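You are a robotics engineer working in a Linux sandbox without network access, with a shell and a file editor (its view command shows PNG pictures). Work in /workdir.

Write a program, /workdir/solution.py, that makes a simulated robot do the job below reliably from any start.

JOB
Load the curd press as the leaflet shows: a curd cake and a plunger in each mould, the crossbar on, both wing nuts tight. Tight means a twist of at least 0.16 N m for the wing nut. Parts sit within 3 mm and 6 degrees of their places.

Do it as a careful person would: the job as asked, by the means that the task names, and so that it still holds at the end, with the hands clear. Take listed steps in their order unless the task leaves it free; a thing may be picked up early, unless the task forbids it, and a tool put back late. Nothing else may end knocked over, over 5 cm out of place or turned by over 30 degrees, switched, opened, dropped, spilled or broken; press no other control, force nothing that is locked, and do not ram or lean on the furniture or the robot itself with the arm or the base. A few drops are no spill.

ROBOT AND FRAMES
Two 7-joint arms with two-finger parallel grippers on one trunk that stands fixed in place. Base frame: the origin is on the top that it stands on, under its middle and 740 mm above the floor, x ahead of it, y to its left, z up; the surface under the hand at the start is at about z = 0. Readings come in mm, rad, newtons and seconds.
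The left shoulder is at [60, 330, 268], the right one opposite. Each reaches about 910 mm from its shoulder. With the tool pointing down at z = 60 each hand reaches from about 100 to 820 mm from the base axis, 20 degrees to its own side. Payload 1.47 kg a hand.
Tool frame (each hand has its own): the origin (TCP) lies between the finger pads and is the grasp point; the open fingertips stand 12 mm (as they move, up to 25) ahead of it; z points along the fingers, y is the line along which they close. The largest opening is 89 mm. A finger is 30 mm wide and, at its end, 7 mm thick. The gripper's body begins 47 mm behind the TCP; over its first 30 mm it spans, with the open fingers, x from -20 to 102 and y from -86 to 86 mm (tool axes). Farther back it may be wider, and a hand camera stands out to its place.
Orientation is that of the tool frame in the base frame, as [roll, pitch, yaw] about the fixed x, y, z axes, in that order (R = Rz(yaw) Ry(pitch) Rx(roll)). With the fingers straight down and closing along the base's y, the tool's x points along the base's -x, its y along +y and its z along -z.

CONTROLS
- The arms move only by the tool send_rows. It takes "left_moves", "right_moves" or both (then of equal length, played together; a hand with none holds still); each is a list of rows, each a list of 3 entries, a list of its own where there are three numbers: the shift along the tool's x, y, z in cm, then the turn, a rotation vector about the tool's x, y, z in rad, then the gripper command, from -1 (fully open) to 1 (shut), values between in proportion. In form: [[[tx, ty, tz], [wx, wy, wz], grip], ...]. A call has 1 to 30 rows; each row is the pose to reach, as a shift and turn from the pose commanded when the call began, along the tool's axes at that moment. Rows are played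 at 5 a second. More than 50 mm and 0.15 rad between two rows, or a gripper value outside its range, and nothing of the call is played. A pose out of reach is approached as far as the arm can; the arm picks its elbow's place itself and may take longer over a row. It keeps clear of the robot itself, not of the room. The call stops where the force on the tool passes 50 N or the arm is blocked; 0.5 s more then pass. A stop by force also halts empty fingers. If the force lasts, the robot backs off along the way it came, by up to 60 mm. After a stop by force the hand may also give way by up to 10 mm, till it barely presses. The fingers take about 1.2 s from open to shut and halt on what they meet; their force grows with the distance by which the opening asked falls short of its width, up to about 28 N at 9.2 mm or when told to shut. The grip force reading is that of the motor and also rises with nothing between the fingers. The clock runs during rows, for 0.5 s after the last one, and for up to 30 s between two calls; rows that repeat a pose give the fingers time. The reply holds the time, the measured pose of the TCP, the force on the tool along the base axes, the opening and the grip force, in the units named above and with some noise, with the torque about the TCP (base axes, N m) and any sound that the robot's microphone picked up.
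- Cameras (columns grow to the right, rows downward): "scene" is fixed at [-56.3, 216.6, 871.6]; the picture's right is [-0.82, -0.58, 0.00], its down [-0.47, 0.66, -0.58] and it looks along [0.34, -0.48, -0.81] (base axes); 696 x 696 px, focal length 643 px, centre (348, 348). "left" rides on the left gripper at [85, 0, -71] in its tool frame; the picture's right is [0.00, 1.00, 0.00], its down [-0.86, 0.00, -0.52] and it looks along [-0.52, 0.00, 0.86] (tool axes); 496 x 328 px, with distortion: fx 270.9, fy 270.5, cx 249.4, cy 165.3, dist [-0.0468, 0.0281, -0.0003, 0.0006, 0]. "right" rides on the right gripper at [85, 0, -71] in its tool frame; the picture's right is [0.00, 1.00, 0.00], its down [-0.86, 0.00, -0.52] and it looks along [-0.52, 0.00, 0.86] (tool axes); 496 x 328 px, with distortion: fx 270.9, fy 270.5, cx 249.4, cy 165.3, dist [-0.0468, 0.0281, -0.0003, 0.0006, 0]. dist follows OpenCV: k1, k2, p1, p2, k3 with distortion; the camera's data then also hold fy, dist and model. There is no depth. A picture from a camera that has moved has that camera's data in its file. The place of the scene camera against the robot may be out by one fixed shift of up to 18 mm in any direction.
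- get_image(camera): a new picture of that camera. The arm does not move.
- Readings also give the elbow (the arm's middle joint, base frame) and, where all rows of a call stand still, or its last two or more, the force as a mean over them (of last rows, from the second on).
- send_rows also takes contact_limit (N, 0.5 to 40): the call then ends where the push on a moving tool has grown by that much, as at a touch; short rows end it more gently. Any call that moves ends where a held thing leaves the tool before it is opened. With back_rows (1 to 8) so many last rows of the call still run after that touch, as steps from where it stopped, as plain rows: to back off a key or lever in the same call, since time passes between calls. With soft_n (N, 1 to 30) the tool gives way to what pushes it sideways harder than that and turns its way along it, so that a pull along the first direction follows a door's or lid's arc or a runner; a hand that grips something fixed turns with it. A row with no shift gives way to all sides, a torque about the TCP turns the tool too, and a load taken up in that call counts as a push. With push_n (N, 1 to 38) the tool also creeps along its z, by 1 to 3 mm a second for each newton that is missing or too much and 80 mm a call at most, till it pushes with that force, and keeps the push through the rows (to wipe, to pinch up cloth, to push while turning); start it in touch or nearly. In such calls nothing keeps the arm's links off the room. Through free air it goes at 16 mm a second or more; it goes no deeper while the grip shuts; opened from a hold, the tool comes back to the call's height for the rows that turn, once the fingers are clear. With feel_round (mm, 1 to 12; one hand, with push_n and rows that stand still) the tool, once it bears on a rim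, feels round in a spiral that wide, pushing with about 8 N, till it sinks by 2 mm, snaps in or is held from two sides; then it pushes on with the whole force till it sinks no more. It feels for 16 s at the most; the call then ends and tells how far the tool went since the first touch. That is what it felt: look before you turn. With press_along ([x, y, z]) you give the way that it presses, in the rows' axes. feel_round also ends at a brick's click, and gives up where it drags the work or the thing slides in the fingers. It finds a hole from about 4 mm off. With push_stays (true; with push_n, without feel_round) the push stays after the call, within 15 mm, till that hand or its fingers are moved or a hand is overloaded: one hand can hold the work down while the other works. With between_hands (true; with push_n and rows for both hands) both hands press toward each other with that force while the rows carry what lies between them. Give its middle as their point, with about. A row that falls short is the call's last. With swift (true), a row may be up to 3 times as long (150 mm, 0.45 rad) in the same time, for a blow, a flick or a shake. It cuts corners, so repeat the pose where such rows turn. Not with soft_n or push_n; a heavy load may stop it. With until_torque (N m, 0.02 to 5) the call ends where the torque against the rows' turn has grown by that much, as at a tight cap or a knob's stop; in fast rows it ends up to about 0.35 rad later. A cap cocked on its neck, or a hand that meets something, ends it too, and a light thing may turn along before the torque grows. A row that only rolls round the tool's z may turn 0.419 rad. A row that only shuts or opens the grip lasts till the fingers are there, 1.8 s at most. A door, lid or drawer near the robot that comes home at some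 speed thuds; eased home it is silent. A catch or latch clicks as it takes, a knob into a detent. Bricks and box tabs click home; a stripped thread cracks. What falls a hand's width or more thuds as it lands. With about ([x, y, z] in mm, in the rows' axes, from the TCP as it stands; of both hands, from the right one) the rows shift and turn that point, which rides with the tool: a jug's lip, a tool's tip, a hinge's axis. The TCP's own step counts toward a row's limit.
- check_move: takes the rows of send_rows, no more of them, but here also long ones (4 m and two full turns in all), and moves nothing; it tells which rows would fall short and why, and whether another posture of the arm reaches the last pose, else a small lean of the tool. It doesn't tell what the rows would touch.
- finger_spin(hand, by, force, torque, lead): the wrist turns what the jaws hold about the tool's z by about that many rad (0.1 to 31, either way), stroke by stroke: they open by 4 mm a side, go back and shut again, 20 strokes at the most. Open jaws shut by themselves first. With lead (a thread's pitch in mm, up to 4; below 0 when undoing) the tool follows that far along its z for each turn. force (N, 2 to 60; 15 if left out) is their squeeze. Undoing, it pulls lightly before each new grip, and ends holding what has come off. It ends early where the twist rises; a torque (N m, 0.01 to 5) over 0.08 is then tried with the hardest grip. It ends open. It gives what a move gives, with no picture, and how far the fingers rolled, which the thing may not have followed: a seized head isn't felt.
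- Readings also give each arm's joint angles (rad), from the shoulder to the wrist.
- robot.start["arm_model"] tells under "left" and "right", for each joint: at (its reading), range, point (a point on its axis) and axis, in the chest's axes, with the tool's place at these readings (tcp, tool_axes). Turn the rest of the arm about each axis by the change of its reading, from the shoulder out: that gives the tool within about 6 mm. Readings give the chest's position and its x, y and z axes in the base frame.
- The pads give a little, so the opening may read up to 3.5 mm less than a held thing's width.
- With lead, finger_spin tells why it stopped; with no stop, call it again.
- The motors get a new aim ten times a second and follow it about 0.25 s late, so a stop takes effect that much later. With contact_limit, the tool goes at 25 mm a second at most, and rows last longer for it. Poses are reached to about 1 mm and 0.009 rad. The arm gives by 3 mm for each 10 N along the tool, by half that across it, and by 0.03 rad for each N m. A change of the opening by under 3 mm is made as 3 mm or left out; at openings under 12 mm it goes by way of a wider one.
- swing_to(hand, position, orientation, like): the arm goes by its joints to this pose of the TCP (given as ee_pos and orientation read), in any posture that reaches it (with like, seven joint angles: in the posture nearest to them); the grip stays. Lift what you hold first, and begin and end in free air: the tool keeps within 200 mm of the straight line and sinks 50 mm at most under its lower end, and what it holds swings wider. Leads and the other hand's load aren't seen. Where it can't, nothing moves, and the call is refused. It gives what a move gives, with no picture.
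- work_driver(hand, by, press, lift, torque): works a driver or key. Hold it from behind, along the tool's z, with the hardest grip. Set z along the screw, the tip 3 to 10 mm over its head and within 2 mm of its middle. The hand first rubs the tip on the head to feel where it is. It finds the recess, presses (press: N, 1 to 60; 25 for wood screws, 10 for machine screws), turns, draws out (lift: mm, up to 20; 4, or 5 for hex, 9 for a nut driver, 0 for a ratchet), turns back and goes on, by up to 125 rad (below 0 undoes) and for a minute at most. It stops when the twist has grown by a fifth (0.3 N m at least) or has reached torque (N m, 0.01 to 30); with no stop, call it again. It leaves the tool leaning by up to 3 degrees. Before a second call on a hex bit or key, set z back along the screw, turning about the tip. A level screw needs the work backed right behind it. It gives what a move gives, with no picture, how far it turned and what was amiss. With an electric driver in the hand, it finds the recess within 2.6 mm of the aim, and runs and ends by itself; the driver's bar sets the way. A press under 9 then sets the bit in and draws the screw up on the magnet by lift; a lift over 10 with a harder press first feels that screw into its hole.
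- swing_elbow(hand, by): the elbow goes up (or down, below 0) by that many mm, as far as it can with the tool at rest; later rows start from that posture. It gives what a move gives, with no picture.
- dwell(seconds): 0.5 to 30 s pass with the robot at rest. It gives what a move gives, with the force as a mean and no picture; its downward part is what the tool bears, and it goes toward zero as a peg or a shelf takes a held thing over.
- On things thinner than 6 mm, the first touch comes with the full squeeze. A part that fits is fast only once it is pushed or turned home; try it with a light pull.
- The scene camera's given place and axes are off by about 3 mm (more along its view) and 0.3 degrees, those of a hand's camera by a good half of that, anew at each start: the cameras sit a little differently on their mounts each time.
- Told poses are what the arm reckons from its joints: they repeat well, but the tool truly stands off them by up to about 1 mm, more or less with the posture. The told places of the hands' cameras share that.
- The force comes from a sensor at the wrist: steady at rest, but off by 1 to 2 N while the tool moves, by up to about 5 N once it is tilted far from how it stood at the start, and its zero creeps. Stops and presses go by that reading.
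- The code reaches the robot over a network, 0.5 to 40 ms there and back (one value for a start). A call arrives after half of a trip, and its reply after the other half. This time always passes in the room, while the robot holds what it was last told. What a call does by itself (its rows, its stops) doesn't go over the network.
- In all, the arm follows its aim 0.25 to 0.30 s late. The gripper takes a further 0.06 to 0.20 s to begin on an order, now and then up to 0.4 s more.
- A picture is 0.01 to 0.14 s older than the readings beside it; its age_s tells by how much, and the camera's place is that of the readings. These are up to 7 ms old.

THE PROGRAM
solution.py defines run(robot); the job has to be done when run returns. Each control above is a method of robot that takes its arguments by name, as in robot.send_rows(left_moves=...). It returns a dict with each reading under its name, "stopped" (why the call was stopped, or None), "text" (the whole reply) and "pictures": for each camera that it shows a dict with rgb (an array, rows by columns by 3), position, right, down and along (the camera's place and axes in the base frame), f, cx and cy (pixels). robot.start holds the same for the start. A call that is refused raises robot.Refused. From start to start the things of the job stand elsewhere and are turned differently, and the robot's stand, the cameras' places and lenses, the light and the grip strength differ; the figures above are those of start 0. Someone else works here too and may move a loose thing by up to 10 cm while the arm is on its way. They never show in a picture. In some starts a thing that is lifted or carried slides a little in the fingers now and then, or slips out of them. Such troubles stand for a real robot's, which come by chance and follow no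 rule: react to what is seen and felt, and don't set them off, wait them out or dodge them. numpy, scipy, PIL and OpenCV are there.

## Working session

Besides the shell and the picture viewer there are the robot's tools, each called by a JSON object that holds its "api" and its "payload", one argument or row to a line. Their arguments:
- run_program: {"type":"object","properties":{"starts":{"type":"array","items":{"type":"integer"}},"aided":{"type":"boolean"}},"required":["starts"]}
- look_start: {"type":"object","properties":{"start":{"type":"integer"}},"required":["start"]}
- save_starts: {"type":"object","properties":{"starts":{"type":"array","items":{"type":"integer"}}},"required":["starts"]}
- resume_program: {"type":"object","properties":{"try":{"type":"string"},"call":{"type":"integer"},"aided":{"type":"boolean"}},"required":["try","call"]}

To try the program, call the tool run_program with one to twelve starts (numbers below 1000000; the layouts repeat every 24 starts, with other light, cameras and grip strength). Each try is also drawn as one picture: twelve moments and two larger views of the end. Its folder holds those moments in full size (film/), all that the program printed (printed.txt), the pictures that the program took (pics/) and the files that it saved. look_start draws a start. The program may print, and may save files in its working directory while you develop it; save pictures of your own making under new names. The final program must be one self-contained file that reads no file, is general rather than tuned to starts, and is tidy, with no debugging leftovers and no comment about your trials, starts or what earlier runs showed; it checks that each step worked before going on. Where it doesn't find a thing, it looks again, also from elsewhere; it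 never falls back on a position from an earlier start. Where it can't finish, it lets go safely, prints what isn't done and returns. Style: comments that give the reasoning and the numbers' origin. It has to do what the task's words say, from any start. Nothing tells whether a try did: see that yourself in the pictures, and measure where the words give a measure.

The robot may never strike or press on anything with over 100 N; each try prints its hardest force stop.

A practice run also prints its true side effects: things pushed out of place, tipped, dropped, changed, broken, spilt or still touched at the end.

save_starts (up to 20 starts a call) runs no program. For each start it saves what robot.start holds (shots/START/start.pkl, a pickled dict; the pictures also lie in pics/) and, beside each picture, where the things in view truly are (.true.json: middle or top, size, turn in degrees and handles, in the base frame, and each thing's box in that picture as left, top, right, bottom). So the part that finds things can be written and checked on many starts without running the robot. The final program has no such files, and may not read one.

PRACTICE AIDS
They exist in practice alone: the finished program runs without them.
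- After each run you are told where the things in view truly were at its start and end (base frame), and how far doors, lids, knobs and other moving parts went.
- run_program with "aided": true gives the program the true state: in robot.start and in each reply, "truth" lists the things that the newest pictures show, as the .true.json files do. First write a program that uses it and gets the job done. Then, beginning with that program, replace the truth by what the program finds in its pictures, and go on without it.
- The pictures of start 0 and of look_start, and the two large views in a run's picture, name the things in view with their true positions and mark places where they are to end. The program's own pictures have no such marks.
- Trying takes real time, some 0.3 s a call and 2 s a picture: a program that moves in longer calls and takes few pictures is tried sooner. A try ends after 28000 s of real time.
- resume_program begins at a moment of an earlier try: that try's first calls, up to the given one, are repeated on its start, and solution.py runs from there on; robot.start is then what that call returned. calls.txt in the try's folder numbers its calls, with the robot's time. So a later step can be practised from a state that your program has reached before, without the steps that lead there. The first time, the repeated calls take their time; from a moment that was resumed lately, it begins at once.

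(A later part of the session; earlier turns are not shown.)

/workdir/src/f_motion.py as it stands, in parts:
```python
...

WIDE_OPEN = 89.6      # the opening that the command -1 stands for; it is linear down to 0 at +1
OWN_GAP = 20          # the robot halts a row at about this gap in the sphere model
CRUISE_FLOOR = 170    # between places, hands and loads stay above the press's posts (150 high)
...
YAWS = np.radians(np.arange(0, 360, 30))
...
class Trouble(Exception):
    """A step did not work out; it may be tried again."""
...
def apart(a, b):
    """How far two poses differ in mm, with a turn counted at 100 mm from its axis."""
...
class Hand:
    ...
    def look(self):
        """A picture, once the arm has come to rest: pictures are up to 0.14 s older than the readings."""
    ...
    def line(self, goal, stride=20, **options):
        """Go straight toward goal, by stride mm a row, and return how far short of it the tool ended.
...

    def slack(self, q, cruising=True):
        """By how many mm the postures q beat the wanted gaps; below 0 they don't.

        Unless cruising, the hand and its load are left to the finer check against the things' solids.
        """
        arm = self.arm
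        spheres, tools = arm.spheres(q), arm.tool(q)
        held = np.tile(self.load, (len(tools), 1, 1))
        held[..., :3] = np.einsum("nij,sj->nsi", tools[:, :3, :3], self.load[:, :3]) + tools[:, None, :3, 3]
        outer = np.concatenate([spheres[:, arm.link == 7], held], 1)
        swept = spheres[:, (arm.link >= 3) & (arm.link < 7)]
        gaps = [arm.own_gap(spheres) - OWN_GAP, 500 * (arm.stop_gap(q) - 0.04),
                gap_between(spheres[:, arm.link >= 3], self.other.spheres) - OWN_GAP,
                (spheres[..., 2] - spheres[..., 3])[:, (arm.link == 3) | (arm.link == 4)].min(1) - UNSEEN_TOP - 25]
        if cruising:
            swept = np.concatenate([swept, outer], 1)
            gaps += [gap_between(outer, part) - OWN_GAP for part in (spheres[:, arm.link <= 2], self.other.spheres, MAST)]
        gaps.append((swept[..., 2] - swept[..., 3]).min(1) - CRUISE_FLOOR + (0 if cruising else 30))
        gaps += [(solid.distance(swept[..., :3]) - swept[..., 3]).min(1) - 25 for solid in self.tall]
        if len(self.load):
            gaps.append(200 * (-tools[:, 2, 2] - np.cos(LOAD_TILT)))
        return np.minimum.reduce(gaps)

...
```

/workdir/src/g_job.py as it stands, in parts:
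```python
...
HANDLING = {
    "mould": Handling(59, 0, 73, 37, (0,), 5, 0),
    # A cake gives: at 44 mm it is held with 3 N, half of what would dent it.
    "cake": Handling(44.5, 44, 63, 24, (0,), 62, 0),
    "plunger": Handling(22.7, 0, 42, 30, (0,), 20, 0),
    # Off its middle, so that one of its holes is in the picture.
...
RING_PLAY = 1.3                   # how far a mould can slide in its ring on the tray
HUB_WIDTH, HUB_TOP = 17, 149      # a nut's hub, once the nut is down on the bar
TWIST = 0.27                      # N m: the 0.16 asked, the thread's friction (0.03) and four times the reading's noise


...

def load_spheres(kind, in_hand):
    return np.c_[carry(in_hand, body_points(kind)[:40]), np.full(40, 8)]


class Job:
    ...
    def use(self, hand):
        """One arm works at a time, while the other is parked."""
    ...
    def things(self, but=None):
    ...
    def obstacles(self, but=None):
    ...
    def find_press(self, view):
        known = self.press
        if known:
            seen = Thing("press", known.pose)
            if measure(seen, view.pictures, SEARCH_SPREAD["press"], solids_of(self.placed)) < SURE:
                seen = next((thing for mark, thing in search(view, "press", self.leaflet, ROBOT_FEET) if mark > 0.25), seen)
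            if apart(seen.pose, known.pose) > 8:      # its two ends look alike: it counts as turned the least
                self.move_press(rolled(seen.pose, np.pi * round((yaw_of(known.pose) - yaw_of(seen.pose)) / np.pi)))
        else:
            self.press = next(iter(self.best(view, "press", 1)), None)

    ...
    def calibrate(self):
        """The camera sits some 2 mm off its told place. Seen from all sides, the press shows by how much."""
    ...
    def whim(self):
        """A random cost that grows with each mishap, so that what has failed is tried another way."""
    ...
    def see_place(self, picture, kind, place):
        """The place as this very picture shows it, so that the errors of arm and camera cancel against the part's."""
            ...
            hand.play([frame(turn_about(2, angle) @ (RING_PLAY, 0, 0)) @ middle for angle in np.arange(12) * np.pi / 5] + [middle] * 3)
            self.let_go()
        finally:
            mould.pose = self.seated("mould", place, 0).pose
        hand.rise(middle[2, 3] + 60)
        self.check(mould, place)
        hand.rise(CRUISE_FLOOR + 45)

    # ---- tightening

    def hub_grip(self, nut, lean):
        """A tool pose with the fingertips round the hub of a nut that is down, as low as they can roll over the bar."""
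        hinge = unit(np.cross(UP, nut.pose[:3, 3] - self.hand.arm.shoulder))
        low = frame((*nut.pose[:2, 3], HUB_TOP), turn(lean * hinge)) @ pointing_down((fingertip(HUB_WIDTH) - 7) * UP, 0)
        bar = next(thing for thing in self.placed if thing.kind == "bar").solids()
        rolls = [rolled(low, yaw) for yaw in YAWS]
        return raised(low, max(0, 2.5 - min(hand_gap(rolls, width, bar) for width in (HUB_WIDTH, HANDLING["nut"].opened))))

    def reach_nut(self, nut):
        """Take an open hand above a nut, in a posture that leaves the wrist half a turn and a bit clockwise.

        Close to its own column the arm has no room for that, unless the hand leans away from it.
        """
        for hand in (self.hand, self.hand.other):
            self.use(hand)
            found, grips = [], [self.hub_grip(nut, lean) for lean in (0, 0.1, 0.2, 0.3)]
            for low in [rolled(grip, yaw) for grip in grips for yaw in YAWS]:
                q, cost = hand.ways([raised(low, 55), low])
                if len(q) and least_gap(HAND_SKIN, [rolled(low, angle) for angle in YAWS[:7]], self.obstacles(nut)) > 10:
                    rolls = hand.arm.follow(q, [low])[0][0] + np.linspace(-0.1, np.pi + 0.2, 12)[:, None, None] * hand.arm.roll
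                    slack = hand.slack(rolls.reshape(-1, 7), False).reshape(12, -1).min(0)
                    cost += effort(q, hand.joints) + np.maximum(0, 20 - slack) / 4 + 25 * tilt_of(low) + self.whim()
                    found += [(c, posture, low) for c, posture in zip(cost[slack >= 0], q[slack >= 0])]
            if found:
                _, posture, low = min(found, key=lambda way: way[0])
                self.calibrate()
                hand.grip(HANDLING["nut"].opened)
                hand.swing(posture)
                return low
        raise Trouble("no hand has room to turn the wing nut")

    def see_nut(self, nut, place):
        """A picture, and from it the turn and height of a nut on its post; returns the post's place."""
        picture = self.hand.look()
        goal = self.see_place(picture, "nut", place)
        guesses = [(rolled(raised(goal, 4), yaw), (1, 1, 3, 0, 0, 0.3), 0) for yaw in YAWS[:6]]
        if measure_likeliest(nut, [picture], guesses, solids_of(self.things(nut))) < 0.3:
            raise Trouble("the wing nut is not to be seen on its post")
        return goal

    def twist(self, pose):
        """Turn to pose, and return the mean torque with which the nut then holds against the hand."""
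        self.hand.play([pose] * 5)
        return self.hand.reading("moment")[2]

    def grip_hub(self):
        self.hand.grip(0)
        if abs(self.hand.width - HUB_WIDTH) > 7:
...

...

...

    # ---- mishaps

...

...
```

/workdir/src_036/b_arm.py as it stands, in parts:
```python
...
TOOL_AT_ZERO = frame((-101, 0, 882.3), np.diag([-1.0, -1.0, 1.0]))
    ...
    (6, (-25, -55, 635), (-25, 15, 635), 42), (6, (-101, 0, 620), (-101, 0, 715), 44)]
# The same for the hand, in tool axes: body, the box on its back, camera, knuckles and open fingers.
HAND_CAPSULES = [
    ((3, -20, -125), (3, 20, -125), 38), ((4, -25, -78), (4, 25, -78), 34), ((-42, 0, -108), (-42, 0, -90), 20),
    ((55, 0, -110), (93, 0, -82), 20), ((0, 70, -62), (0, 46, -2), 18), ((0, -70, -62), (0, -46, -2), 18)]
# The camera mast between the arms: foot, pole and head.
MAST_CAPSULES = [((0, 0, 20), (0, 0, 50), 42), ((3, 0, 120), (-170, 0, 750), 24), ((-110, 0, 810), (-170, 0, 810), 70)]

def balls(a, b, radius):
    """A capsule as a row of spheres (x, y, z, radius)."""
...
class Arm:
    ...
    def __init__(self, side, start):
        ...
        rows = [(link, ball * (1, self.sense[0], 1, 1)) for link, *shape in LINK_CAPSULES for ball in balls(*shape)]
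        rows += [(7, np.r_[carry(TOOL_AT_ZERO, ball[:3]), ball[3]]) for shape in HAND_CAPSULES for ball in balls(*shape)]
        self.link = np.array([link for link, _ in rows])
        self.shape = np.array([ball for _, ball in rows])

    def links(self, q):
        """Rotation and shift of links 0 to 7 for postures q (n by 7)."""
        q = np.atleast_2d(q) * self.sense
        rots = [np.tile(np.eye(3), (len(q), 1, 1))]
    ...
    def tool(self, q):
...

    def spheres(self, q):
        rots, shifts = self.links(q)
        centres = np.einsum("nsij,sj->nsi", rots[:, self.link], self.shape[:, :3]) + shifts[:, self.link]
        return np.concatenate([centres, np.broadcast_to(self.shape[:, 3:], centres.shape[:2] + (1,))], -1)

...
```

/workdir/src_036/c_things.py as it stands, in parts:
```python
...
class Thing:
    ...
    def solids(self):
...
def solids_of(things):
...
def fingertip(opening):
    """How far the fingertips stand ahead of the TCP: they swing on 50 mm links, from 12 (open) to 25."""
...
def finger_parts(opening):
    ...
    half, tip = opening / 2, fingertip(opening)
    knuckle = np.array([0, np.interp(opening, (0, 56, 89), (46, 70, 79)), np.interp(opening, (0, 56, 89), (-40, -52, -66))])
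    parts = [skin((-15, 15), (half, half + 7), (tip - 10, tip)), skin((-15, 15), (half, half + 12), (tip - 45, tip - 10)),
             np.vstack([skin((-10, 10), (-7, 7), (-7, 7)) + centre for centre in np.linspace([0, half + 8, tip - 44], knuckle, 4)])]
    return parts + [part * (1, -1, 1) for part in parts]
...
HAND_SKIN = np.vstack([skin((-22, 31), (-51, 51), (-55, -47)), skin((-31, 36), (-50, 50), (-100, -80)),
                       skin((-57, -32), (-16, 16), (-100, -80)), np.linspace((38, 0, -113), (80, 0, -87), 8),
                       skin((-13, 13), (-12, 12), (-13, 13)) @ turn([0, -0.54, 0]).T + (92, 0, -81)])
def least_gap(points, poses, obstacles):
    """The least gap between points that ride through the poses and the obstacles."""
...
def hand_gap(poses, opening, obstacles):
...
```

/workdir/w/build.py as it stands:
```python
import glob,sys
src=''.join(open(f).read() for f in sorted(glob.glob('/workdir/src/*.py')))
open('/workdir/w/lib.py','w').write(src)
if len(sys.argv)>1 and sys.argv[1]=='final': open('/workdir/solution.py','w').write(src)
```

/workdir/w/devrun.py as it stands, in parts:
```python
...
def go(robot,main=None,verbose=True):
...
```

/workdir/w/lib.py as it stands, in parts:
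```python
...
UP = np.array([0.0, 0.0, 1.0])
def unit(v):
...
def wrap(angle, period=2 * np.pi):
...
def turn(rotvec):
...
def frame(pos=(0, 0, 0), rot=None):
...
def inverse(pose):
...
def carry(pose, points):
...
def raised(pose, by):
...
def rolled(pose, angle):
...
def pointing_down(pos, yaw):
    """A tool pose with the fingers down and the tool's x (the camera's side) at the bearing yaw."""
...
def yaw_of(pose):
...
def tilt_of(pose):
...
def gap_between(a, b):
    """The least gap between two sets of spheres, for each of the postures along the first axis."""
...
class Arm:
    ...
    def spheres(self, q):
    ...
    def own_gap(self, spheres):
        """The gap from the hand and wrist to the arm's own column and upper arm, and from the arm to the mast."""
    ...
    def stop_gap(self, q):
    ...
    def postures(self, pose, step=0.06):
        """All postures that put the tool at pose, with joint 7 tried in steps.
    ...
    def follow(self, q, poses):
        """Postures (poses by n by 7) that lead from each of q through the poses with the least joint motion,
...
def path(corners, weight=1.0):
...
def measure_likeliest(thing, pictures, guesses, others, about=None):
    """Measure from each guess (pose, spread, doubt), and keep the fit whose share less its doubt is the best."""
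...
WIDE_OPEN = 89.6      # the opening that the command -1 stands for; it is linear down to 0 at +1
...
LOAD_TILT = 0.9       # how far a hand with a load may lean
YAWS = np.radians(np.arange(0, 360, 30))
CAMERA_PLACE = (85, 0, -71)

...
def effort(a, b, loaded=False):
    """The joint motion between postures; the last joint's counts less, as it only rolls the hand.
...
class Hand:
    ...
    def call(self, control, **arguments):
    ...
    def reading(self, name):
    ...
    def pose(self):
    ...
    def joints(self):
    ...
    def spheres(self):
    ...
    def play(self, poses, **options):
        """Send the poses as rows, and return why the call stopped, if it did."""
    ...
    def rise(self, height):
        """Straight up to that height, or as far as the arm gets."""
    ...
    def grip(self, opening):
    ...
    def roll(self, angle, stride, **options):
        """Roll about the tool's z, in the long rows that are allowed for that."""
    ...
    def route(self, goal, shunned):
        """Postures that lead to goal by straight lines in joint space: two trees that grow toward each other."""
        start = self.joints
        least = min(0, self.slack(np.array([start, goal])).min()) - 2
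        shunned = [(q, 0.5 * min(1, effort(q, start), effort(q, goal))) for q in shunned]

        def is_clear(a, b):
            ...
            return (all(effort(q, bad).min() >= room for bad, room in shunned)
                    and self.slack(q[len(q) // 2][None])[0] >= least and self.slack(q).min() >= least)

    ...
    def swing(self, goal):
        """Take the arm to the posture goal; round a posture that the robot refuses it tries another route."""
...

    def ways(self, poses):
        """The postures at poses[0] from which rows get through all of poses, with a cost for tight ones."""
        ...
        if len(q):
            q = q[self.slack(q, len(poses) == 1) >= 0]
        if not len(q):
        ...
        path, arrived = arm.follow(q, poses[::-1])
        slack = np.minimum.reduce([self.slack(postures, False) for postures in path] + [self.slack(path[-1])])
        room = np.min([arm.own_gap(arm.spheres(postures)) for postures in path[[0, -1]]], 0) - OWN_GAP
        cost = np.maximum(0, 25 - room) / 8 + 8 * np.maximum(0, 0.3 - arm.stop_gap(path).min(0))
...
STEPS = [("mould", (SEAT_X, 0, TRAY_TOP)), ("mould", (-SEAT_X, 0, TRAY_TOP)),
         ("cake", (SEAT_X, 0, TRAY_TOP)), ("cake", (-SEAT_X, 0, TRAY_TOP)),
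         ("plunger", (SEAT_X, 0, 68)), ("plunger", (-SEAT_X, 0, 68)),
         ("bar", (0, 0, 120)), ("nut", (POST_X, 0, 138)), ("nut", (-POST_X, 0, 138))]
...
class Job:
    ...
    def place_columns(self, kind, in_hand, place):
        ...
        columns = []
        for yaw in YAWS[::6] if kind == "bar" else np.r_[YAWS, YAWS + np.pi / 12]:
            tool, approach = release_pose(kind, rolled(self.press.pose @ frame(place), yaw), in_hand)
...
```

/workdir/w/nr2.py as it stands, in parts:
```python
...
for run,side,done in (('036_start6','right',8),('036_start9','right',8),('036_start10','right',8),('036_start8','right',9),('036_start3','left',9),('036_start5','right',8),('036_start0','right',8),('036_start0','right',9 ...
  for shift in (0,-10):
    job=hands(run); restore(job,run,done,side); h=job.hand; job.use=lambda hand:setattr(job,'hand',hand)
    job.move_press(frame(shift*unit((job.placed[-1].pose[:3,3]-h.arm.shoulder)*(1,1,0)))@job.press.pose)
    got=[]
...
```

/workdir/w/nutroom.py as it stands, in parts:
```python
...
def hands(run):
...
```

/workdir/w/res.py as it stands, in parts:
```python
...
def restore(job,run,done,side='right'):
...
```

```bash
cd /workdir && cat > solution.py <<'E'
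import sys; sys.path.insert(0,'/workdir/w')
from devrun import *
from res import restore
def main(job):
    restore(job,'036_start9',8,'right'); job.done=7
    h=job.hand; nut=job.placed[-1]; post=nut.pose[:2,3]
    away=np.arctan2(*(post-h.arm.shoulder[:2])[::-1])
    print('dist',np.hypot(*(post-h.arm.shoulder[:2])), 'at',h.pose[:3,3])
    h.rise(230)
    for d0,sense in ((40,1),(-40,-1)):
        low=pointing_down((*post,195),away+np.radians(d0))
        q,cost=h.ways([raised(low,30),low])
        rolls=h.arm.follow(q,[low])[0][0]+np.linspace(0,sense*np.pi,12)[:,None,None]*h.arm.roll
        flat=rolls.reshape(-1,7)
        sp=h.arm.spheres(flat); L=h.arm.link
        g=np.minimum(gap_between(sp[:,L==6],sp[:,L<=2])-20,500*(h.arm.stop_gap(flat)-0.04)).reshape(12,-1).min(0)
        i=(np.minimum(g,25)-effort(q,h.joints)).argmax(); print('posture',q[i].round(2).tolist(),g[i])
        h.grip(55); h.swing(q[i]); h.go(low)
        for op in (55,28,17):
            h.grip(op)
            rows=[[[0,0,0],[0,0,sense*a],1-2*op/WIDE_OPEN] for a in np.radians(np.arange(10,181,10))]
            r=h.call('check_move',right_moves=rows); print(op,r['text'][:700])
        st=h.roll(sense*np.pi,0.2); print('roll',st,np.degrees(wrap(yaw_of(h.pose)-away)),h.pose[:3,3],h.joints.round(2).tolist(),h.reading('contact_force'))
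        h.play([rolled(h.aim,-sense*a) for a in np.linspace(0,abs(wrap(yaw_of(h.pose)-away-np.radians(d0))),16)[1:]]); h.rise(230)
def run(robot): go(robot,main)
E
python3 w/build.py
```

```text
(no output)
```

{"api": "resume_program", "payload": {
  "try": "036_start9",
  "call": 415,
  "aided": true
}}

```text
start 9: the program ran to its end; ended at 635 s after 32 calls; force stops 0; side effects: none; picture: runs/039_start9/film.png
truly, at the start (base frame, mm): curd press base middle [197.0, -243.0, 75.0], turned -90.0 degrees; slotted curd mould middle [174.0, -425.0, 38.0], turned -163.0 degrees; curd cake middle [346.0, -366.0, 21.0], turned 177.0 degrees; wooden plunger middle [218.0, -548.0, 36.0], turned 0.0 degrees; slotted curd mould middle [312.0, -450.0, 41.0], turned 0.0 degrees; curd cake middle [290.0, 53.0, 31.0], turned 167.0 degrees; wooden plunger middle [312.0, -548.0, 36.0], turned 0.0 degrees; press crossbar middle [154.0, 20.0, 27.0], turned -90.0 degrees; wing nut middle [219.0, 90.0, 21.0], turned -51.0 degrees; wing nut middle [247.0, -6.0, 21.0], turned -162.0 degrees; red painted board middle [265.0, -500.0, 5.0], turned 0.0 degrees; curd press leaflet middle [523.0, -249.0, 133.0], turned -96.0 degrees; cream dairy board middle [230.0, 20.0, 9.0], turned 180.0 degrees
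truly, at the end (base frame, mm): curd press base middle [197.0, -243.0, 75.0], turned -90.0 degrees; slotted curd mould middle [198.0, -200.0, 57.0], turned -179.0 degrees; curd cake middle [199.0, -286.0, 47.0], turned -137.0 degrees; wooden plunger middle [199.0, -285.0, 94.0], turned 15.0 degrees; slotted curd mould middle [198.0, -285.0, 57.0], turned 74.0 degrees; curd cake middle [198.0, -198.0, 47.0], turned 159.0 degrees; wooden plunger middle [199.0, -199.0, 94.0], turned 75.0 degrees; press crossbar middle [197.0, -243.0, 129.0], turned -90.0 degrees; wing nut middle [197.0, -343.0, 156.0], turned -136.0 degrees; wing nut middle [247.0, -6.0, 21.0], turned -162.0 degrees; red painted board middle [265.0, -500.0, 5.0], turned 0.0 degrees; noodle machine crank middle [324.0, 544.0, 187.0], turned to 0.0 degrees (shut 0.0, open 360.0); garlic press lever middle [145.0, 968.0, 331.0], turned to 0.0 degrees (shut 0.0, open 93.0); noodle tray middle [310.0, 600.0, 113.0], turned 0.0 degrees; curd press leaflet middle [523.0, -249.0, 133.0], turned -96.0 degrees; stiff noodle dough middle [295.0, 830.0, 122.0], turned -90.0 degrees
truly, parts that move: noodle machine crank turns from 0 (shut) to 360 (open) degrees: 0 at the start, 0 to 0 on the way, 0 at the end; garlic press lever turns from 0 (shut) to 93 (open) degrees: 0 at the start, 0 to 0 on the way, 0 at the end
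dist 139.22035739175115 at [ 199.5 -343.   220. ]
posture [1.18, -0.96, -0.58, 2.67, 2.67, -1.37, -2.83] 45.848513293446786
55 right hand would fall short: row 12, 13, 14, 15, 16, 17, 18 (row 12: the arm would meet the robot's body; short by 0.0 mm and 0.175 rad; another posture of the arm reaches the last pose)
28 every row is in reach
17 every row is in reach
roll  -140.28163313012394 [ 198.4 -342.2  195.6] [0.57, -0.69, -0.37, 2.69, 2.88, -1.11, -0.21] [-0.4 -0.3 -0.1]
posture [1.44, 1.18, -2.51, 2.71, -2.56, -1.54, 2.48] 45.534312283975595
55 right hand would fall short: row 12, 13, 14, 15, 16, 17, 18 (row 12: the arm would meet the robot's body; short by 0.0 mm and 0.209 rad; another posture of the arm reaches the last pose)
28 every row is in reach
17 every row is in reach
roll  140.00932024787477 [ 198.7 -342.2  194.9] [2.15, 0.76, -2.66, 2.7, -2.78, -1.16, 0.01] [-0.1 -0.4  0.3]
clock 635.1 real 46
```

```bash
cd /workdir && python3 - <<'E'
import re
def sub(f,a,b):
    s=open(f).read(); assert s.count(a)==1,(f,a,s.count(a)); open(f,'w').write(s.replace(a,b))
B='src/b_arm.py'
sub(B,'''# The same for the hand, in tool axes: body, the box on its back, camera, knuckles and open fingers.
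HAND_CAPSULES = [
    ((3, -20, -125), (3, 20, -125), 38), ((4, -25, -78), (4, 25, -78), 34), ((-42, 0, -108), (-42, 0, -90), 20),
    ((55, 0, -110), (93, 0, -82), 20), ((0, 70, -62), (0, 46, -2), 18), ((0, -70, -62), (0, -46, -2), 18)]
''','''# The same for the hand, in tool axes: body, the box on its back, camera; and the wide open fingers with their knuckles.
HAND_CAPSULES = [((3, -20, -125), (3, 20, -125), 38), ((4, -25, -78), (4, 25, -78), 34),
                 ((-42, 0, -108), (-42, 0, -90), 20), ((55, 0, -110), (93, 0, -82), 20)]
FINGER_CAPSULES = [((0, 70, -62), (0, 46, -2), 18), ((0, -70, -62), (0, -46, -2), 18)]
WIDE_OPEN = 89.6      # the opening that the command -1 stands for; it is linear down to 0 at +1
''')
sub(B,'''def balls(a, b, radius):''','''def knuckle(opening):
    """The place in tool axes of a finger's knuckle, the hand's widest point, as measured in pictures."""
    return np.array([0, np.interp(opening, (0, 56, 89), (46, 70, 79)), np.interp(opening, (0, 56, 89), (-40, -52, -66))])


def balls(a, b, radius):''')
sub(B,'''        rows += [(7, np.r_[carry(TOOL_AT_ZERO, ball[:3]), ball[3]]) for shape in HAND_CAPSULES for ball in balls(*shape)]
        self.link = np.array([link for link, _ in rows])
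        self.shape = np.array([ball for _, ball in rows])
''','''        rows += [(7, np.r_[carry(TOOL_AT_ZERO, ball[:3]), ball[3]])
                 for shape in HAND_CAPSULES + FINGER_CAPSULES for ball in balls(*shape)]
        self.link = np.array([link for link, _ in rows])
        self.shape = np.array([ball for _, ball in rows])
        # The way in which each sphere goes as the fingers open; theirs alone lie over 30 mm off the hand's middle.
        self.outward = np.outer((self.link == 7) * (abs(self.shape[:, 1]) > 30) * np.sign(self.shape[:, 1]), (0, 1, 0))
''')
sub(B,'''    def spheres(self, q):
        rots, shifts = self.links(q)
        centres = np.einsum("nsij,sj->nsi", rots[:, self.link], self.shape[:, :3]) + shifts[:, self.link]
''','''    def spheres(self, q, opening=WIDE_OPEN):
        rots, shifts = self.links(q)
        centres = self.shape[:, :3] + self.outward * (knuckle(opening) - knuckle(WIDE_OPEN))
        centres = np.einsum("nsij,sj->nsi", rots[:, self.link], centres) + shifts[:, self.link]
''')
C='src/c_things.py'
sub(C,'''    knuckle = np.array([0, np.interp(opening, (0, 56, 89), (46, 70, 79)), np.interp(opening, (0, 56, 89), (-40, -52, -66))])
''','''    link = np.linspace([0, half + 8, tip - 44], knuckle(opening), 4)
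''')
sub(C,"for centre in np.linspace([0, half + 8, tip - 44], knuckle, 4)])]","for centre in link])]")
F='src/f_motion.py'
sub(F,'''WIDE_OPEN = 89.6      # the opening that the command -1 stands for; it is linear down to 0 at +1
''','')
sub(F,"def slack(self, q, cruising=True):","def slack(self, q, cruising=True, opening=WIDE_OPEN):")
sub(F,"spheres, tools = arm.spheres(q), arm.tool(q)","spheres, tools = arm.spheres(q, opening), arm.tool(q)")
G='src/g_job.py'
s=open(G).read()
a=s.index('    # ---- tightening'); b=s.index('    # ---- mishaps')
s=s[:a]+'''    # ---- tightening

    def hub_grip(self, nut, lean):
        """A tool pose with the fingertips round the hub of a nut that is down, as low as they can roll over the bar."""
        hinge = unit(np.cross(UP, nut.pose[:3, 3] - self.hand.arm.shoulder))
        low = frame((*nut.pose[:2, 3], HUB_TOP), turn(lean * hinge)) @ pointing_down((fingertip(HUB_WIDTH) - 7) * UP, 0)
        bar = next(thing for thing in self.placed if thing.kind == "bar").solids()
        return raised(low, max(0, 2.5 - hand_gap([rolled(low, yaw) for yaw in YAWS], HUB_OPENED, bar)))

    def reach_nut(self, nut):
        """Take an open hand above a nut, in a posture that leaves the wrist half a turn and a bit clockwise.

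        A lean makes the fingers wobble on the hub, so it is only for where the arm's own column leaves no other way.
        """
        for lean, hand in itertools.product((0, 0.05, 0.1, 0.15), (self.hand, self.hand.other)):
            self.use(hand)
            found, grip = [], self.hub_grip(nut, lean)
            for low in [rolled(grip, yaw) for yaw in np.r_[YAWS, YAWS + np.pi / 12]]:
                q, cost = hand.ways([raised(low, 55), low])
                if len(q) and least_gap(HAND_SKIN, [rolled(low, angle) for angle in YAWS[:7]], self.obstacles(nut)) > 10:
                    rolls = hand.arm.follow(q, [low])[0][0] + np.linspace(-0.1, np.pi + 0.1, 18)[:, None, None] * hand.arm.roll
                    slack = hand.slack(rolls.reshape(-1, 7), False, HUB_OPENED).reshape(18, -1).min(0)
                    cost += effort(q, hand.joints) + np.maximum(0, 20 - slack) / 4 + self.whim()
                    found += [(c, posture, low) for c, posture in zip(cost[slack >= 0], q[slack >= 0])]
            if found:
                _, posture, low = min(found, key=lambda way: way[0])
                self.calibrate()
                hand.grip(HANDLING["nut"].opened)
                hand.swing(posture)
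                return low
        raise Trouble("no hand has room to turn the wing nut")

    def see_nut(self, nut, place):
        """A picture, and from it the turn and height of a nut on its post; returns the post's place."""
        picture = self.hand.look()
        goal = self.see_place(picture, "nut", place)
        guesses = [(rolled(raised(goal, 4), yaw), (1, 1, 3, 0, 0, 0.3), 0) for yaw in YAWS[:6]]
        if measure_likeliest(nut, [picture], guesses, solids_of(self.things(nut))) < 0.3:
            raise Trouble("the wing nut is not to be seen on its post")
        return goal

    def take_hub(self, low, angle):
        """From above the wings, take a nut by the hub; returns the force and torque read just before the grip.

        The hand goes back over the wings instead of round them: half open, its knuckles need 20 mm less room.
        """
        hand, grip = self.hand, rolled(low, angle)
        hand.grip(HUB_OPENED)
        hand.go(raised(rolled(low, rolled_by(low, hand.aim)), 30), 10)
        hand.roll(angle - rolled_by(low, hand.aim), 0.33)
        hand.go(raised(grip, 30))
        if hand.line(grip, 4, contact_limit=5) > 3:
            raise Trouble("the fingers met something beside the wing nut")
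        torque, force = self.twist(grip), hand.reading("contact_force")
        hand.grip(0)
        return force, torque

    def twist(self, pose):
        """Turn to pose, and return the mean torque with which the nut then holds against the hand."""
        self.hand.play([pose] * 5)
        return self.hand.reading("moment")[2]

    def tighten(self, nut, place):
        """Run a nut down by half turns and then tighten it by feel.

        The fingers take it by the hub, so that their edges drive the wings: a grip on the wings' tips cams out.
        """
        planned, low = nut.pose, self.reach_nut(nut)
        hand, careful, firm = self.hand, 0, 0
        low[:2, 3] += (self.see_nut(nut, place) - planned)[:2, 3]
        angle = (yaw_of(low) - yaw_of(nut.pose)) % np.pi
        free, zero = self.take_hub(low, angle)
        for _ in range(80):      # 12 half turns bring it down from the thread's start
            push = hand.reading("contact_force") - free
            if abs(hand.width - HUB_WIDTH) > 7 or abs(push[2]) > 20:
                raise Trouble("the fingers have come off the wing nut's hub")
            if angle > np.pi - 0.03:
                low[:2, 3] += 0.1 * push[:2]      # the arm gives by 0.15 mm for each N: the post's push tells where it is
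                angle -= np.pi
                free, zero = self.take_hub(low, angle)
                continue
            # A roll overshoots its stop. So once the nut bears it is turned by small steps, each worth 0.04 N m.
            if careful:
                angle, careful = angle + 0.06, careful - 1
            else:
                careful = 6 * ("torque" in hand.roll(np.pi - angle, 0.2, until_torque=0.1))
                angle = rolled_by(low, hand.aim)
            torque = self.twist(rolled(low, angle)) - zero
            careful = 6 if torque > 0.08 else careful
            # A torque that is enough but grows no more would mean that the press turns along.
            firm += torque > TWIST - 0.06
            if firm > 6 or torque > TWIST and self.twist(rolled(low, angle)) - zero > TWIST - 0.04:
                break
        else:
            raise Trouble("the wing nut does not get tight")
        hand.grip(HUB_OPENED)
        hand.rise(low[2, 3] + 55)
        hand.roll(-angle, 0.33)
        hand.grip(HANDLING["nut"].opened)
        self.see_nut(nut, place)
        if nut.pose[2, 3] > place[2] + 3.5:
            raise Trouble("the wing nut is stuck above the bar")

'''+s[b:]
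open(G,'w').write(s)
sub(G,"HUB_WIDTH, HUB_TOP = 17, 149      # a nut's hub, once the nut is down on the bar\n","HUB_WIDTH, HUB_TOP = 17, 149      # a nut's hub, once the nut is down on the bar\nHUB_OPENED = 25                   # 3 mm of air to each side of the hub's foot\n")
sub(G,'''def load_spheres(''','''def rolled_by(start, pose):
    """The roll from start to pose, for strokes of about half a turn."""
    return wrap(yaw_of(inverse(start) @ pose) - np.pi / 2) + np.pi / 2


def load_spheres(''')
sub(G,"if apart(seen.pose, known.pose) > 8: ","if apart(seen.pose, known.pose) > 4: ")
E
python3 w/build.py; cd w; sed -i 's/for shift in (0,-10)/for shift in (0,6,12)/; s/frame(shift\*unit/frame(-shift*unit/' nr2.py; python3 nr2.py
```

```text
036_start6 8 dist 143.0 right [ 199.76 -362.18  166.92] lean 0.05 yaw 120.0 [ 1.51  0.99 -2.46  2.65 -2.63 -1.41 -0.27] 1.8
036_start6 8 dist 137.0 right [ 194.78 -361.04  167.25] lean 0.1 yaw 120.0 [ 1.48  0.99 -2.43  2.64 -2.64 -1.44 -0.28] 2.1
036_start6 8 dist 131.0 right [ 189.8  -359.89  168.04] lean 0.15 yaw 120.0 [ 1.35  1.08 -2.38  2.64 -2.63 -1.51 -0.4 ] 2.2
036_start9 8 dist 139.0 right [ 199.34 -342.68  166.92] lean 0.05 yaw 45.0 [ 1.39 -1.05 -0.68  2.67  2.61 -1.45 -2.84] 1.3
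036_start9 8 dist 133.0 right [ 194.26 -342.22  167.12] lean 0.1 yaw 45.0 [ 1.41 -1.05 -0.71  2.66  2.62 -1.47 -2.83] 1.8
036_start9 12 no hand has room to turn the wing nut
036_start10 8 dist 156.0 right [ 214.84 -346.93  166.94] lean 0.0 yaw 120.0 [ 1.53  1.06 -2.45  2.66 -2.55 -1.45 -0.26] 1.1
036_start10 8 dist 150.0 right [ 208.88 -346.28  166.94] lean 0.0 yaw 120.0 [ 1.54  1.07 -2.48  2.67 -2.56 -1.45 -0.27] 0.8
036_start10 8 dist 144.0 right [ 202.91 -345.63  166.94] lean 0.0 yaw 120.0 [ 1.56  1.07 -2.5   2.69 -2.58 -1.45 -0.27] 0.7
036_start8 9 dist 148.0 right [ 207.29 -347.59  166.94] lean 0.0 yaw 120.0 [ 1.55  1.06 -2.48  2.68 -2.57 -1.44 -0.27] 0.8
036_start8 9 dist 142.0 right [ 201.33 -346.88  166.94] lean 0.0 yaw 120.0 [ 1.56  1.07 -2.51  2.69 -2.59 -1.44 -0.27] 0.7
036_start8 9 dist 136.0 right [ 196.26 -346.28  166.92] lean 0.05 yaw 45.0 [ 1.38 -1.07 -0.67  2.68  2.61 -1.47 -2.84] 1.3
036_start3 9 dist 140.0 left [112.56 199.51 166.92] lean 0.05 yaw 60.0 [ 2.66 -1.05 -0.68  2.67  2.6  -1.45  0.27] 1.5
036_start3 9 dist 134.0 left [110.65 204.25 167.8 ] lean 0.1 yaw 60.0 [ 2.69 -1.05 -0.71  2.66  2.62 -1.47  0.27] 1.9
036_start3 12 no hand has room to turn the wing nut
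036_start5 8 dist 222.0 right [ 278.77 -368.8   166.94] lean 0.0 yaw 0.0 [-0.68 -1.02  0.39  2.76  0.34  1.38 -0.53] 3.3
036_start5 8 dist 216.0 right [ 272.86 -367.75  166.94] lean 0.0 yaw 15.0 [-0.8  -1.09  0.47  2.76  0.42  1.44 -0.89] 2.9
036_start5 8 dist 210.0 right [ 266.96 -366.71  166.94] lean 0.0 yaw 0.0 [-0.5  -1.03  0.25  2.79  0.22  1.37 -0.42] 2.6
036_start0 8 dist 204.0 right [ 262.52 -355.83  166.94] lean 0.0 yaw 30.0 [ 2.52  1.1  -2.78  2.79  0.33  1.43 -1.02] 2.8
036_start0 8 dist 198.0 right [ 256.57 -355.06  166.94] lean 0.0 yaw 15.0 [ 2.66  1.09 -2.88  2.81  0.24  1.41 -0.66] 2.3
036_start0 8 dist 192.0 right [ 250.62 -354.3   166.94] lean 0.0 yaw 45.0 [ 2.72  1.11 -2.92  2.82  0.2   1.42 -1.14] 2.1
036_start0 9 dist 238.0 right [ 226.08 -159.17  166.94] lean 0.0 yaw 90.0 [ 1.49 -1.01 -0.54  2.71 -0.45  1.39 -0.3 ] 3.5
036_start0 9 dist 232.0 right [ 221.89 -163.47  166.94] lean 0.0 yaw 90.0 [ 1.48 -1.04 -0.52  2.73 -0.45  1.4  -0.3 ] 3.0
036_start0 9 dist 226.0 right [ 217.7  -167.77  166.94] lean 0.0 yaw 90.0 [ 1.47 -1.06 -0.51  2.74 -0.44  1.42 -0.3 ] 3.1
```

```bash
cd /workdir/w && cat > t1.py <<'E'
from nutroom import *
job=hands('036_start9'); h=job.hand; arm=h.arm; post=np.array([198.6,-342.6]); away=np.arctan2(*(post-arm.shoulder[:2])[::-1]); L=arm.link
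for d0 in (30,40,50,60,70,90,120,130):
    low=pointing_down((*post,166.9),away+np.radians(d0)); q=arm.postures(low,0.04)
    rolls=q+np.linspace(-0.1,np.pi+0.1,18)[:,None,None]*arm.roll
    s=h.slack(rolls.reshape(-1,7),False,25).reshape(18,-1); i=s.min(0).argmax()
    print(d0,len(h.ways([raised(low,55),low])[0]),q[i],s[:,i].round())
    sp=arm.spheres(rolls[:,i],25); k=s[:,i].argmin()
    G=np.linalg.norm(sp[k,L==7,None,:3]-sp[k,None,L<=2,:3],axis=-1)-sp[k,L==7,3][:,None]-sp[k,L<=2,3]
    a,b=np.unravel_index(G.argmin(),G.shape); print('   ',G.min().round(1),carry(inverse(TOOL_AT_ZERO),arm.shape[L==7][a,:3]),L[L<=2][b],arm.shape[L<=2][b])
E
python3 t1.py
```

```text
30 17 [ 1.62 -1.32 -0.78  2.88  2.39 -1.52 -2.13] [-24. -24. -24. -24. -24. -24. -24. -24. -24. -24. -24. -24. -24. -24. -24. -24. -24. -28.]Traceback (most recent call last):
  File "/workdir/w/t1.py", line 9, in <module>
    G=np.linalg.norm(sp[k,L==7,None,:3]-sp[k,None,L<=2,:3],axis=-1)-sp[k,L==7,3][:,None]-sp[k,L<=2,3]
                     ~~~~~~~~~~~~~~~~~~^~~~~~~~~~~~~~~~~~~
ValueError: operands could not be broadcast together with shapes (22,1,3) (23,1,3) 
```

```bash
cd /workdir/w && sed -i 's/sp\[k,L==7,None,:3\]-sp\[k,None,L<=2,:3\]/sp[k][L==7][:,None,:3]-sp[k][L<=2][None,:,:3]/' t1.py && sed -i 's/^job=hands(.036_start9.); /job=hands("036_start9"); /' t1.py && python3 t1.py
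```

```text
30 17 [ 1.62 -1.32 -0.78  2.88  2.39 -1.52 -2.13] [-24. -24. -24. -24. -24. -24. -24. -24. -24. -24. -24. -24. -24. -24. -24. -24. -24. -28.]
    -8.0 [ 93.   0. -82.] 1 [ 0. -8.  0. 52.]
40 17 [ 1.57 -1.26 -0.77  2.87  2.41 -1.46 -2.37] [-12. -12. -12. -12. -12. -12. -12. -12. -12. -12. -12. -12. -12. -12. -12. -12. -12. -14.]
    6.5 [ 93.   0. -82.] 1 [ 0. -8.  0. 52.]
50 17 [ 1.25 -0.98 -0.7   2.82  2.54 -1.24 -2.89] [10. 13.  7.  2. -1. -2. -1.  3.  8. 13.  9.  7.  4.  3.  3.  4.  6.  0.]
    17.9 [ -42.    0. -108.] 1 [ 0. -8.  0. 52.]
60 0 [ 1.41 -1.11 -0.75  2.84  2.47 -1.34 -2.89] [ 7. 10. 13.  6.  1. -2. -2. -1.  3.  9. 12.  9.  6.  3.  2.  3.  4.  6.]
    17.7 [ -42.    0. -108.] 1 [ 0. -8.  0. 52.]
70 0 [ 1.53 -1.23 -0.77  2.86  2.42 -1.44 -2.93] [-10.  -6.  -6.  -6.  -6.  -6.  -6.  -6.  -6.  -6.  -6.  -6.  -6.  -6.  -6.  -6.  -6.  -6.]
    24.4 [  0. -70. -62.] 1 [ 0. -8.  0. 52.]
90 0 [-0.09 -1.44  0.    3.07  0.    1.51 -1.57] [-46. -46. -46. -46. -46. -46. -46. -46. -46. -46. -46. -46. -46. -46. -46. -46. -46. -46.]
    26.0 [  0. -70. -62.] 1 [  0.     0.   -37.67  48.  ]
120 0 [ 1.54  1.12 -2.39  2.84 -2.46 -1.35 -0.25] [ 6.  4.  3.  2.  3.  6.  9. 12.  9.  3. -1. -2. -2.  1.  6. 13. 10.  7.]
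    17.7 [ -42.    0. -108.] 1 [ 0. -8.  0. 52.]
130 19 [ 1.7   0.98 -2.44  2.82 -2.54 -1.24 -0.25] [ 0.  6.  4.  3.  3.  4.  7.  9. 13.  8.  3. -1. -2. -1.  2.  7. 13. 10.]
    17.9 [ -42.    0. -108.] 1 [ 0. -8.  0. 52.]
```

```bash
cd /workdir && cat > w/ed.py <<'E'
def sub(f,a,b):
    f={'a':'a_head','b':'b_arm','c':'c_things','d':'d_sight','e':'e_search','f':'f_motion','g':'g_job'}[f]; f=f'/workdir/src/{f}.py'
    s=open(f).read(); assert s.count(a)==1,(f,a,s.count(a)); open(f,'w').write(s.replace(a,b))
def cut(f,a,b,new):
    f={'a':'a_head','b':'b_arm','c':'c_things','d':'d_sight','e':'e_search','f':'f_motion','g':'g_job'}[f]; f=f'/workdir/src/{f}.py'
    s=open(f).read(); assert s.count(a)==1,(a,s.count(a)); i=s.index(a); j=s.index(b,i+1); open(f,'w').write(s[:i]+new+s[j:])
E
cd w && python3 - <<'E'
from ed import *
sub('b',"(0, 46, -2), 18), ((0, -70, -62), (0, -46, -2), 18)]","(0, 46, 2), 18), ((0, -70, -62), (0, -46, 2), 18)]")
sub('b',"((-42, 0, -108), (-42, 0, -90), 20)","((-38, 0, -108), (-38, 0, -90), 20)")
sub('f',"""        start = self.joints
        least = min(0, self.slack(np.array([start, goal])).min()) - 2
""","""        start, slack = self.joints, functools.partial(self.slack, opening=self.width + 6)
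        least = min(0, slack(np.array([start, goal])).min()) - 2
""")
sub('f',"and self.slack(q[len(q) // 2][None])[0] >= least and self.slack(q).min() >= least)","and slack(q[len(q) // 2][None])[0] >= least and slack(q).min() >= least)")
sub('f',"def ways(self, poses):","def ways(self, poses, opening=WIDE_OPEN):")
sub('f',"q = q[self.slack(q, len(poses) == 1) >= 0]","q = q[self.slack(q, len(poses) == 1, opening) >= 0]")
sub('f',"slack = np.minimum.reduce([self.slack(postures, False) for postures in path] + [self.slack(path[-1])])","slack = np.min([self.slack(postures, False, opening) for postures in path] + [self.slack(path[-1], True, opening)], 0)")
sub('f',"arm.own_gap(arm.spheres(postures)) for","arm.own_gap(arm.spheres(postures, opening)) for")
cut('g',"    def reach_nut(","    def see_nut(",'''    def reach_nut(self, nut):
        """Take a hand above a nut, in a posture that leaves the wrist half a turn and a bit clockwise.

        A lean makes the fingers wobble on the hub, so it is only for where the arm's own column leaves no other way.
        """
        for hand in (self.hand, self.hand.other):
            self.use(hand)
            found, grips = [], [self.hub_grip(nut, lean) for lean in (0, 0.05, 0.1, 0.15)]
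            for low in [rolled(grip, yaw) for grip in grips for yaw in FINE_YAWS]:
                q, cost = hand.ways([raised(low, 55), low], HUB_OPENED)
                if len(q) and least_gap(HAND_SKIN, [rolled(low, angle) for angle in YAWS[:7]], self.obstacles(nut)) > 10:
                    rolls = hand.arm.follow(q, [low])[0][0] + np.linspace(-0.1, np.pi + 0.1, 18)[:, None, None] * hand.arm.roll
                    slack = hand.slack(rolls.reshape(-1, 7), False, HUB_OPENED).reshape(18, -1).min(0)
                    cost += 0.5 * effort(q, hand.joints) + np.maximum(0, 20 - slack) / 4 + 100 * tilt_of(low) + 2 * self.whim()
                    found += [(c, posture, low) for c, posture in zip(cost[slack > -2], q[slack > -2])]
            if found:
                _, posture, low = min(found, key=lambda way: way[0])
                self.calibrate()
                hand.grip(HUB_OPENED)
                hand.swing(posture)
                return low
        raise Trouble("no hand has room to turn the wing nut")

''')
sub('f',"YAWS = np.radians(np.arange(0, 360, 30))\n","YAWS, FINE_YAWS = np.radians(np.arange(0, 360, 30)), np.radians(np.arange(0, 360, 15))\n")
sub('g',"else np.r_[YAWS, YAWS + np.pi / 12]:","else FINE_YAWS:")
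sub('g',"""                careful = 6 * ("torque" in hand.roll(np.pi - angle, 0.2, until_torque=0.1))
                angle = rolled_by(low, hand.aim)
""","""                careful = 6 * ("torque" in hand.roll(np.pi - angle, 0.2, until_torque=0.1))
                angle = rolled_by(low, hand.aim)
                if not careful and angle < np.pi - 0.1:
                    raise Trouble("the wrist does not get round")
""")
sub('g',"""        hand.roll(-angle, 0.33)
        hand.grip(HANDLING["nut"].opened)
""","")
E
cd ..; python3 w/build.py; cd w; python3 nr2.py
```

```text
036_start6 8 dist 143.0 right [ 198.88 -361.98  166.94] lean 0.0 yaw 45.0 [ 1.35 -1.15 -0.65  2.7   2.56 -1.51 -2.84] 4.0
036_start6 8 dist 137.0 right [ 193.04 -360.63  166.94] lean 0.0 yaw 45.0 [ 1.33 -1.15 -0.63  2.72  2.58 -1.5  -2.84] 3.2
036_start6 8 dist 131.0 right [ 188.94 -359.69  167.25] lean 0.1 yaw 45.0 [ 1.39 -1.16 -0.71  2.68  2.6  -1.54 -2.83] 2.4
036_start9 8 dist 139.0 right [ 198.45 -342.6   166.94] lean 0.0 yaw 45.0 [ 1.34 -1.06 -0.62  2.69  2.61 -1.43 -2.84] 3.1
036_start9 8 dist 133.0 right [ 193.37 -342.14  166.92] lean 0.05 yaw 45.0 [ 1.37 -1.06 -0.66  2.68  2.62 -1.45 -2.84] 2.5
036_start9 8 dist 127.0 right [ 189.17 -341.76  167.84] lean 0.15 yaw 45.0 [ 1.44 -1.06 -0.75  2.65  2.64 -1.49 -2.83] 1.9
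036_start10 8 dist 156.0 right [ 214.84 -346.93  166.94] lean 0.0 yaw 120.0 [ 1.53  1.06 -2.45  2.66 -2.55 -1.45 -0.26] 4.1
036_start10 8 dist 150.0 right [ 208.88 -346.28  166.94] lean 0.0 yaw 120.0 [ 1.54  1.07 -2.48  2.67 -2.56 -1.45 -0.27] 3.7
036_start10 8 dist 144.0 right [ 202.91 -345.63  166.94] lean 0.0 yaw 45.0 [ 1.35 -1.06 -0.64  2.69  2.59 -1.44 -2.84] 3.4
036_start8 9 dist 148.0 right [ 207.29 -347.59  166.94] lean 0.0 yaw 120.0 [ 1.55  1.06 -2.48  2.68 -2.57 -1.44 -0.27] 3.7
036_start8 9 dist 142.0 right [ 201.33 -346.88  166.94] lean 0.0 yaw 45.0 [ 1.35 -1.07 -0.64  2.69  2.59 -1.45 -2.84] 3.3
036_start8 9 dist 136.0 right [ 195.37 -346.17  166.94] lean 0.0 yaw 45.0 [ 1.33 -1.08 -0.61  2.7   2.61 -1.45 -2.84] 2.9
036_start3 9 dist 140.0 left [112.22 200.35 166.94] lean 0.0 yaw -15.0 [ 2.85  1.09 -2.51  2.7  -2.59 -1.46  2.84] 3.0
036_start3 9 dist 134.0 left [110.32 205.08 166.92] lean 0.05 yaw -15.0 [ 2.82  1.09 -2.48  2.69 -2.61 -1.48  2.84] 2.6
036_start3 9 dist 128.0 left [108.74 208.99 168.87] lean 0.15 yaw -15.0 [ 2.75  1.09 -2.39  2.65 -2.63 -1.52  2.83] 1.9
036_start5 8 dist 222.0 right [ 278.77 -368.8   166.94] lean 0.0 yaw 15.0 [-0.81 -1.07  0.48  2.75  0.42  1.42 -0.89] 9.1
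036_start5 8 dist 216.0 right [ 272.86 -367.75  166.94] lean 0.0 yaw 15.0 [-0.8  -1.09  0.47  2.76  0.42  1.44 -0.89] 8.5
036_start5 8 dist 210.0 right [ 266.96 -366.71  166.94] lean 0.0 yaw 15.0 [-0.64 -1.06  0.35  2.78  0.31  1.4  -0.78] 8.1
036_start0 8 dist 204.0 right [ 262.52 -355.83  166.94] lean 0.0 yaw 30.0 [ 2.52  1.1  -2.78  2.79  0.33  1.43 -1.02] 7.8
036_start0 8 dist 198.0 right [ 256.57 -355.06  166.94] lean 0.0 yaw 15.0 [ 2.66  1.09 -2.88  2.81  0.24  1.41 -0.66] 7.1
036_start0 8 dist 192.0 right [ 250.62 -354.3   166.94] lean 0.0 yaw 135.0 [ 1.66  0.82 -2.36  2.53 -2.58 -1.31 -0.27] 6.3
036_start0 9 dist 238.0 right [ 226.08 -159.17  166.94] lean 0.0 yaw 90.0 [ 1.49 -1.01 -0.54  2.71 -0.45  1.39 -0.3 ] 8.7
036_start0 9 dist 232.0 right [ 221.89 -163.47  166.94] lean 0.0 yaw 90.0 [ 1.48 -1.04 -0.52  2.73 -0.45  1.4  -0.3 ] 8.9
036_start0 9 dist 226.0 right [ 217.7  -167.77  166.94] lean 0.0 yaw 120.0 [ 1.52 -1.09 -0.55  2.73 -0.48  1.44 -0.78] 8.1
```

```bash
cd /workdir && cat > solution.py <<'E'
import sys; sys.path.insert(0,'/workdir/w')
from devrun import *
from res import restore
def main(job):
    p=job.hand.pose[:3,3]; pl=job.hand.other.pose[:3,3]
    run,done,side=('036_start3',9,'left') if pl[2]<260 else ('036_start9',8,'right') if p[1]>-352 and p[0]<240 else ('036_start6',8,'right') if p[0]<240 else ('036_start5',9,'right')
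    restore(job,run,done,side); job.done=done-1
    job.tighten(job.placed[-1],STEPS[done-1][1])
def run(robot): go(robot,main)
E
cp solution.py w/tight_exp.py
```

```text
(no output)
```

{"api": "resume_program", "payload": {
  "try": "036_start9",
  "call": 415,
  "aided": true
}}

```text
start 9: the program ran to its end; ended at 833 s after 133 calls; force stops 0; side effects: none; picture: runs/040_start9/film.png
truly, at the start (base frame, mm): curd press base middle [197.0, -243.0, 75.0], turned -90.0 degrees; slotted curd mould middle [174.0, -425.0, 38.0], turned -163.0 degrees; curd cake middle [346.0, -366.0, 21.0], turned 177.0 degrees; wooden plunger middle [218.0, -548.0, 36.0], turned 0.0 degrees; slotted curd mould middle [312.0, -450.0, 41.0], turned 0.0 degrees; curd cake middle [290.0, 53.0, 31.0], turned 167.0 degrees; wooden plunger middle [312.0, -548.0, 36.0], turned 0.0 degrees; press crossbar middle [154.0, 20.0, 27.0], turned -90.0 degrees; wing nut middle [219.0, 90.0, 21.0], turned -51.0 degrees; wing nut middle [247.0, -6.0, 21.0], turned -162.0 degrees; red painted board middle [265.0, -500.0, 5.0], turned 0.0 degrees; curd press leaflet middle [523.0, -249.0, 133.0], turned -96.0 degrees; cream dairy board middle [230.0, 20.0, 9.0], turned 180.0 degrees
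truly, at the end (base frame, mm): curd press base middle [198.0, -242.0, 75.0], turned -90.0 degrees; slotted curd mould middle [199.0, -200.0, 57.0], turned -179.0 degrees; curd cake middle [200.0, -286.0, 47.0], turned -137.0 degrees; wooden plunger middle [200.0, -285.0, 94.0], turned 16.0 degrees; slotted curd mould middle [199.0, -285.0, 57.0], turned 74.0 degrees; curd cake middle [198.0, -198.0, 47.0], turned 159.0 degrees; wooden plunger middle [199.0, -199.0, 94.0], turned 76.0 degrees; press crossbar middle [198.0, -243.0, 129.0], turned -90.0 degrees; wing nut middle [199.0, -342.0, 148.0], turned -135.0 degrees; wing nut middle [247.0, -6.0, 21.0], turned -162.0 degrees; red painted board middle [265.0, -500.0, 5.0], turned 0.0 degrees; noodle machine crank middle [324.0, 544.0, 187.0], turned to 0.0 degrees (shut 0.0, open 360.0); garlic press lever middle [145.0, 968.0, 331.0], turned to 0.0 degrees (shut 0.0, open 93.0); noodle tray middle [310.0, 600.0, 113.0], turned 0.0 degrees; curd press leaflet middle [523.0, -249.0, 133.0], turned -96.0 degrees; stiff noodle dough middle [295.0, 830.0, 122.0], turned -90.0 degrees
truly, parts that move: noodle machine crank turns from 0 (shut) to 360 (open) degrees: 0 at the start, 0 to 0 on the way, 0 at the end; garlic press lever turns from 0 (shut) to 93 (open) degrees: 0 at the start, 0 to 0 on the way, 0 at the end
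clock 833.4 real 359
```

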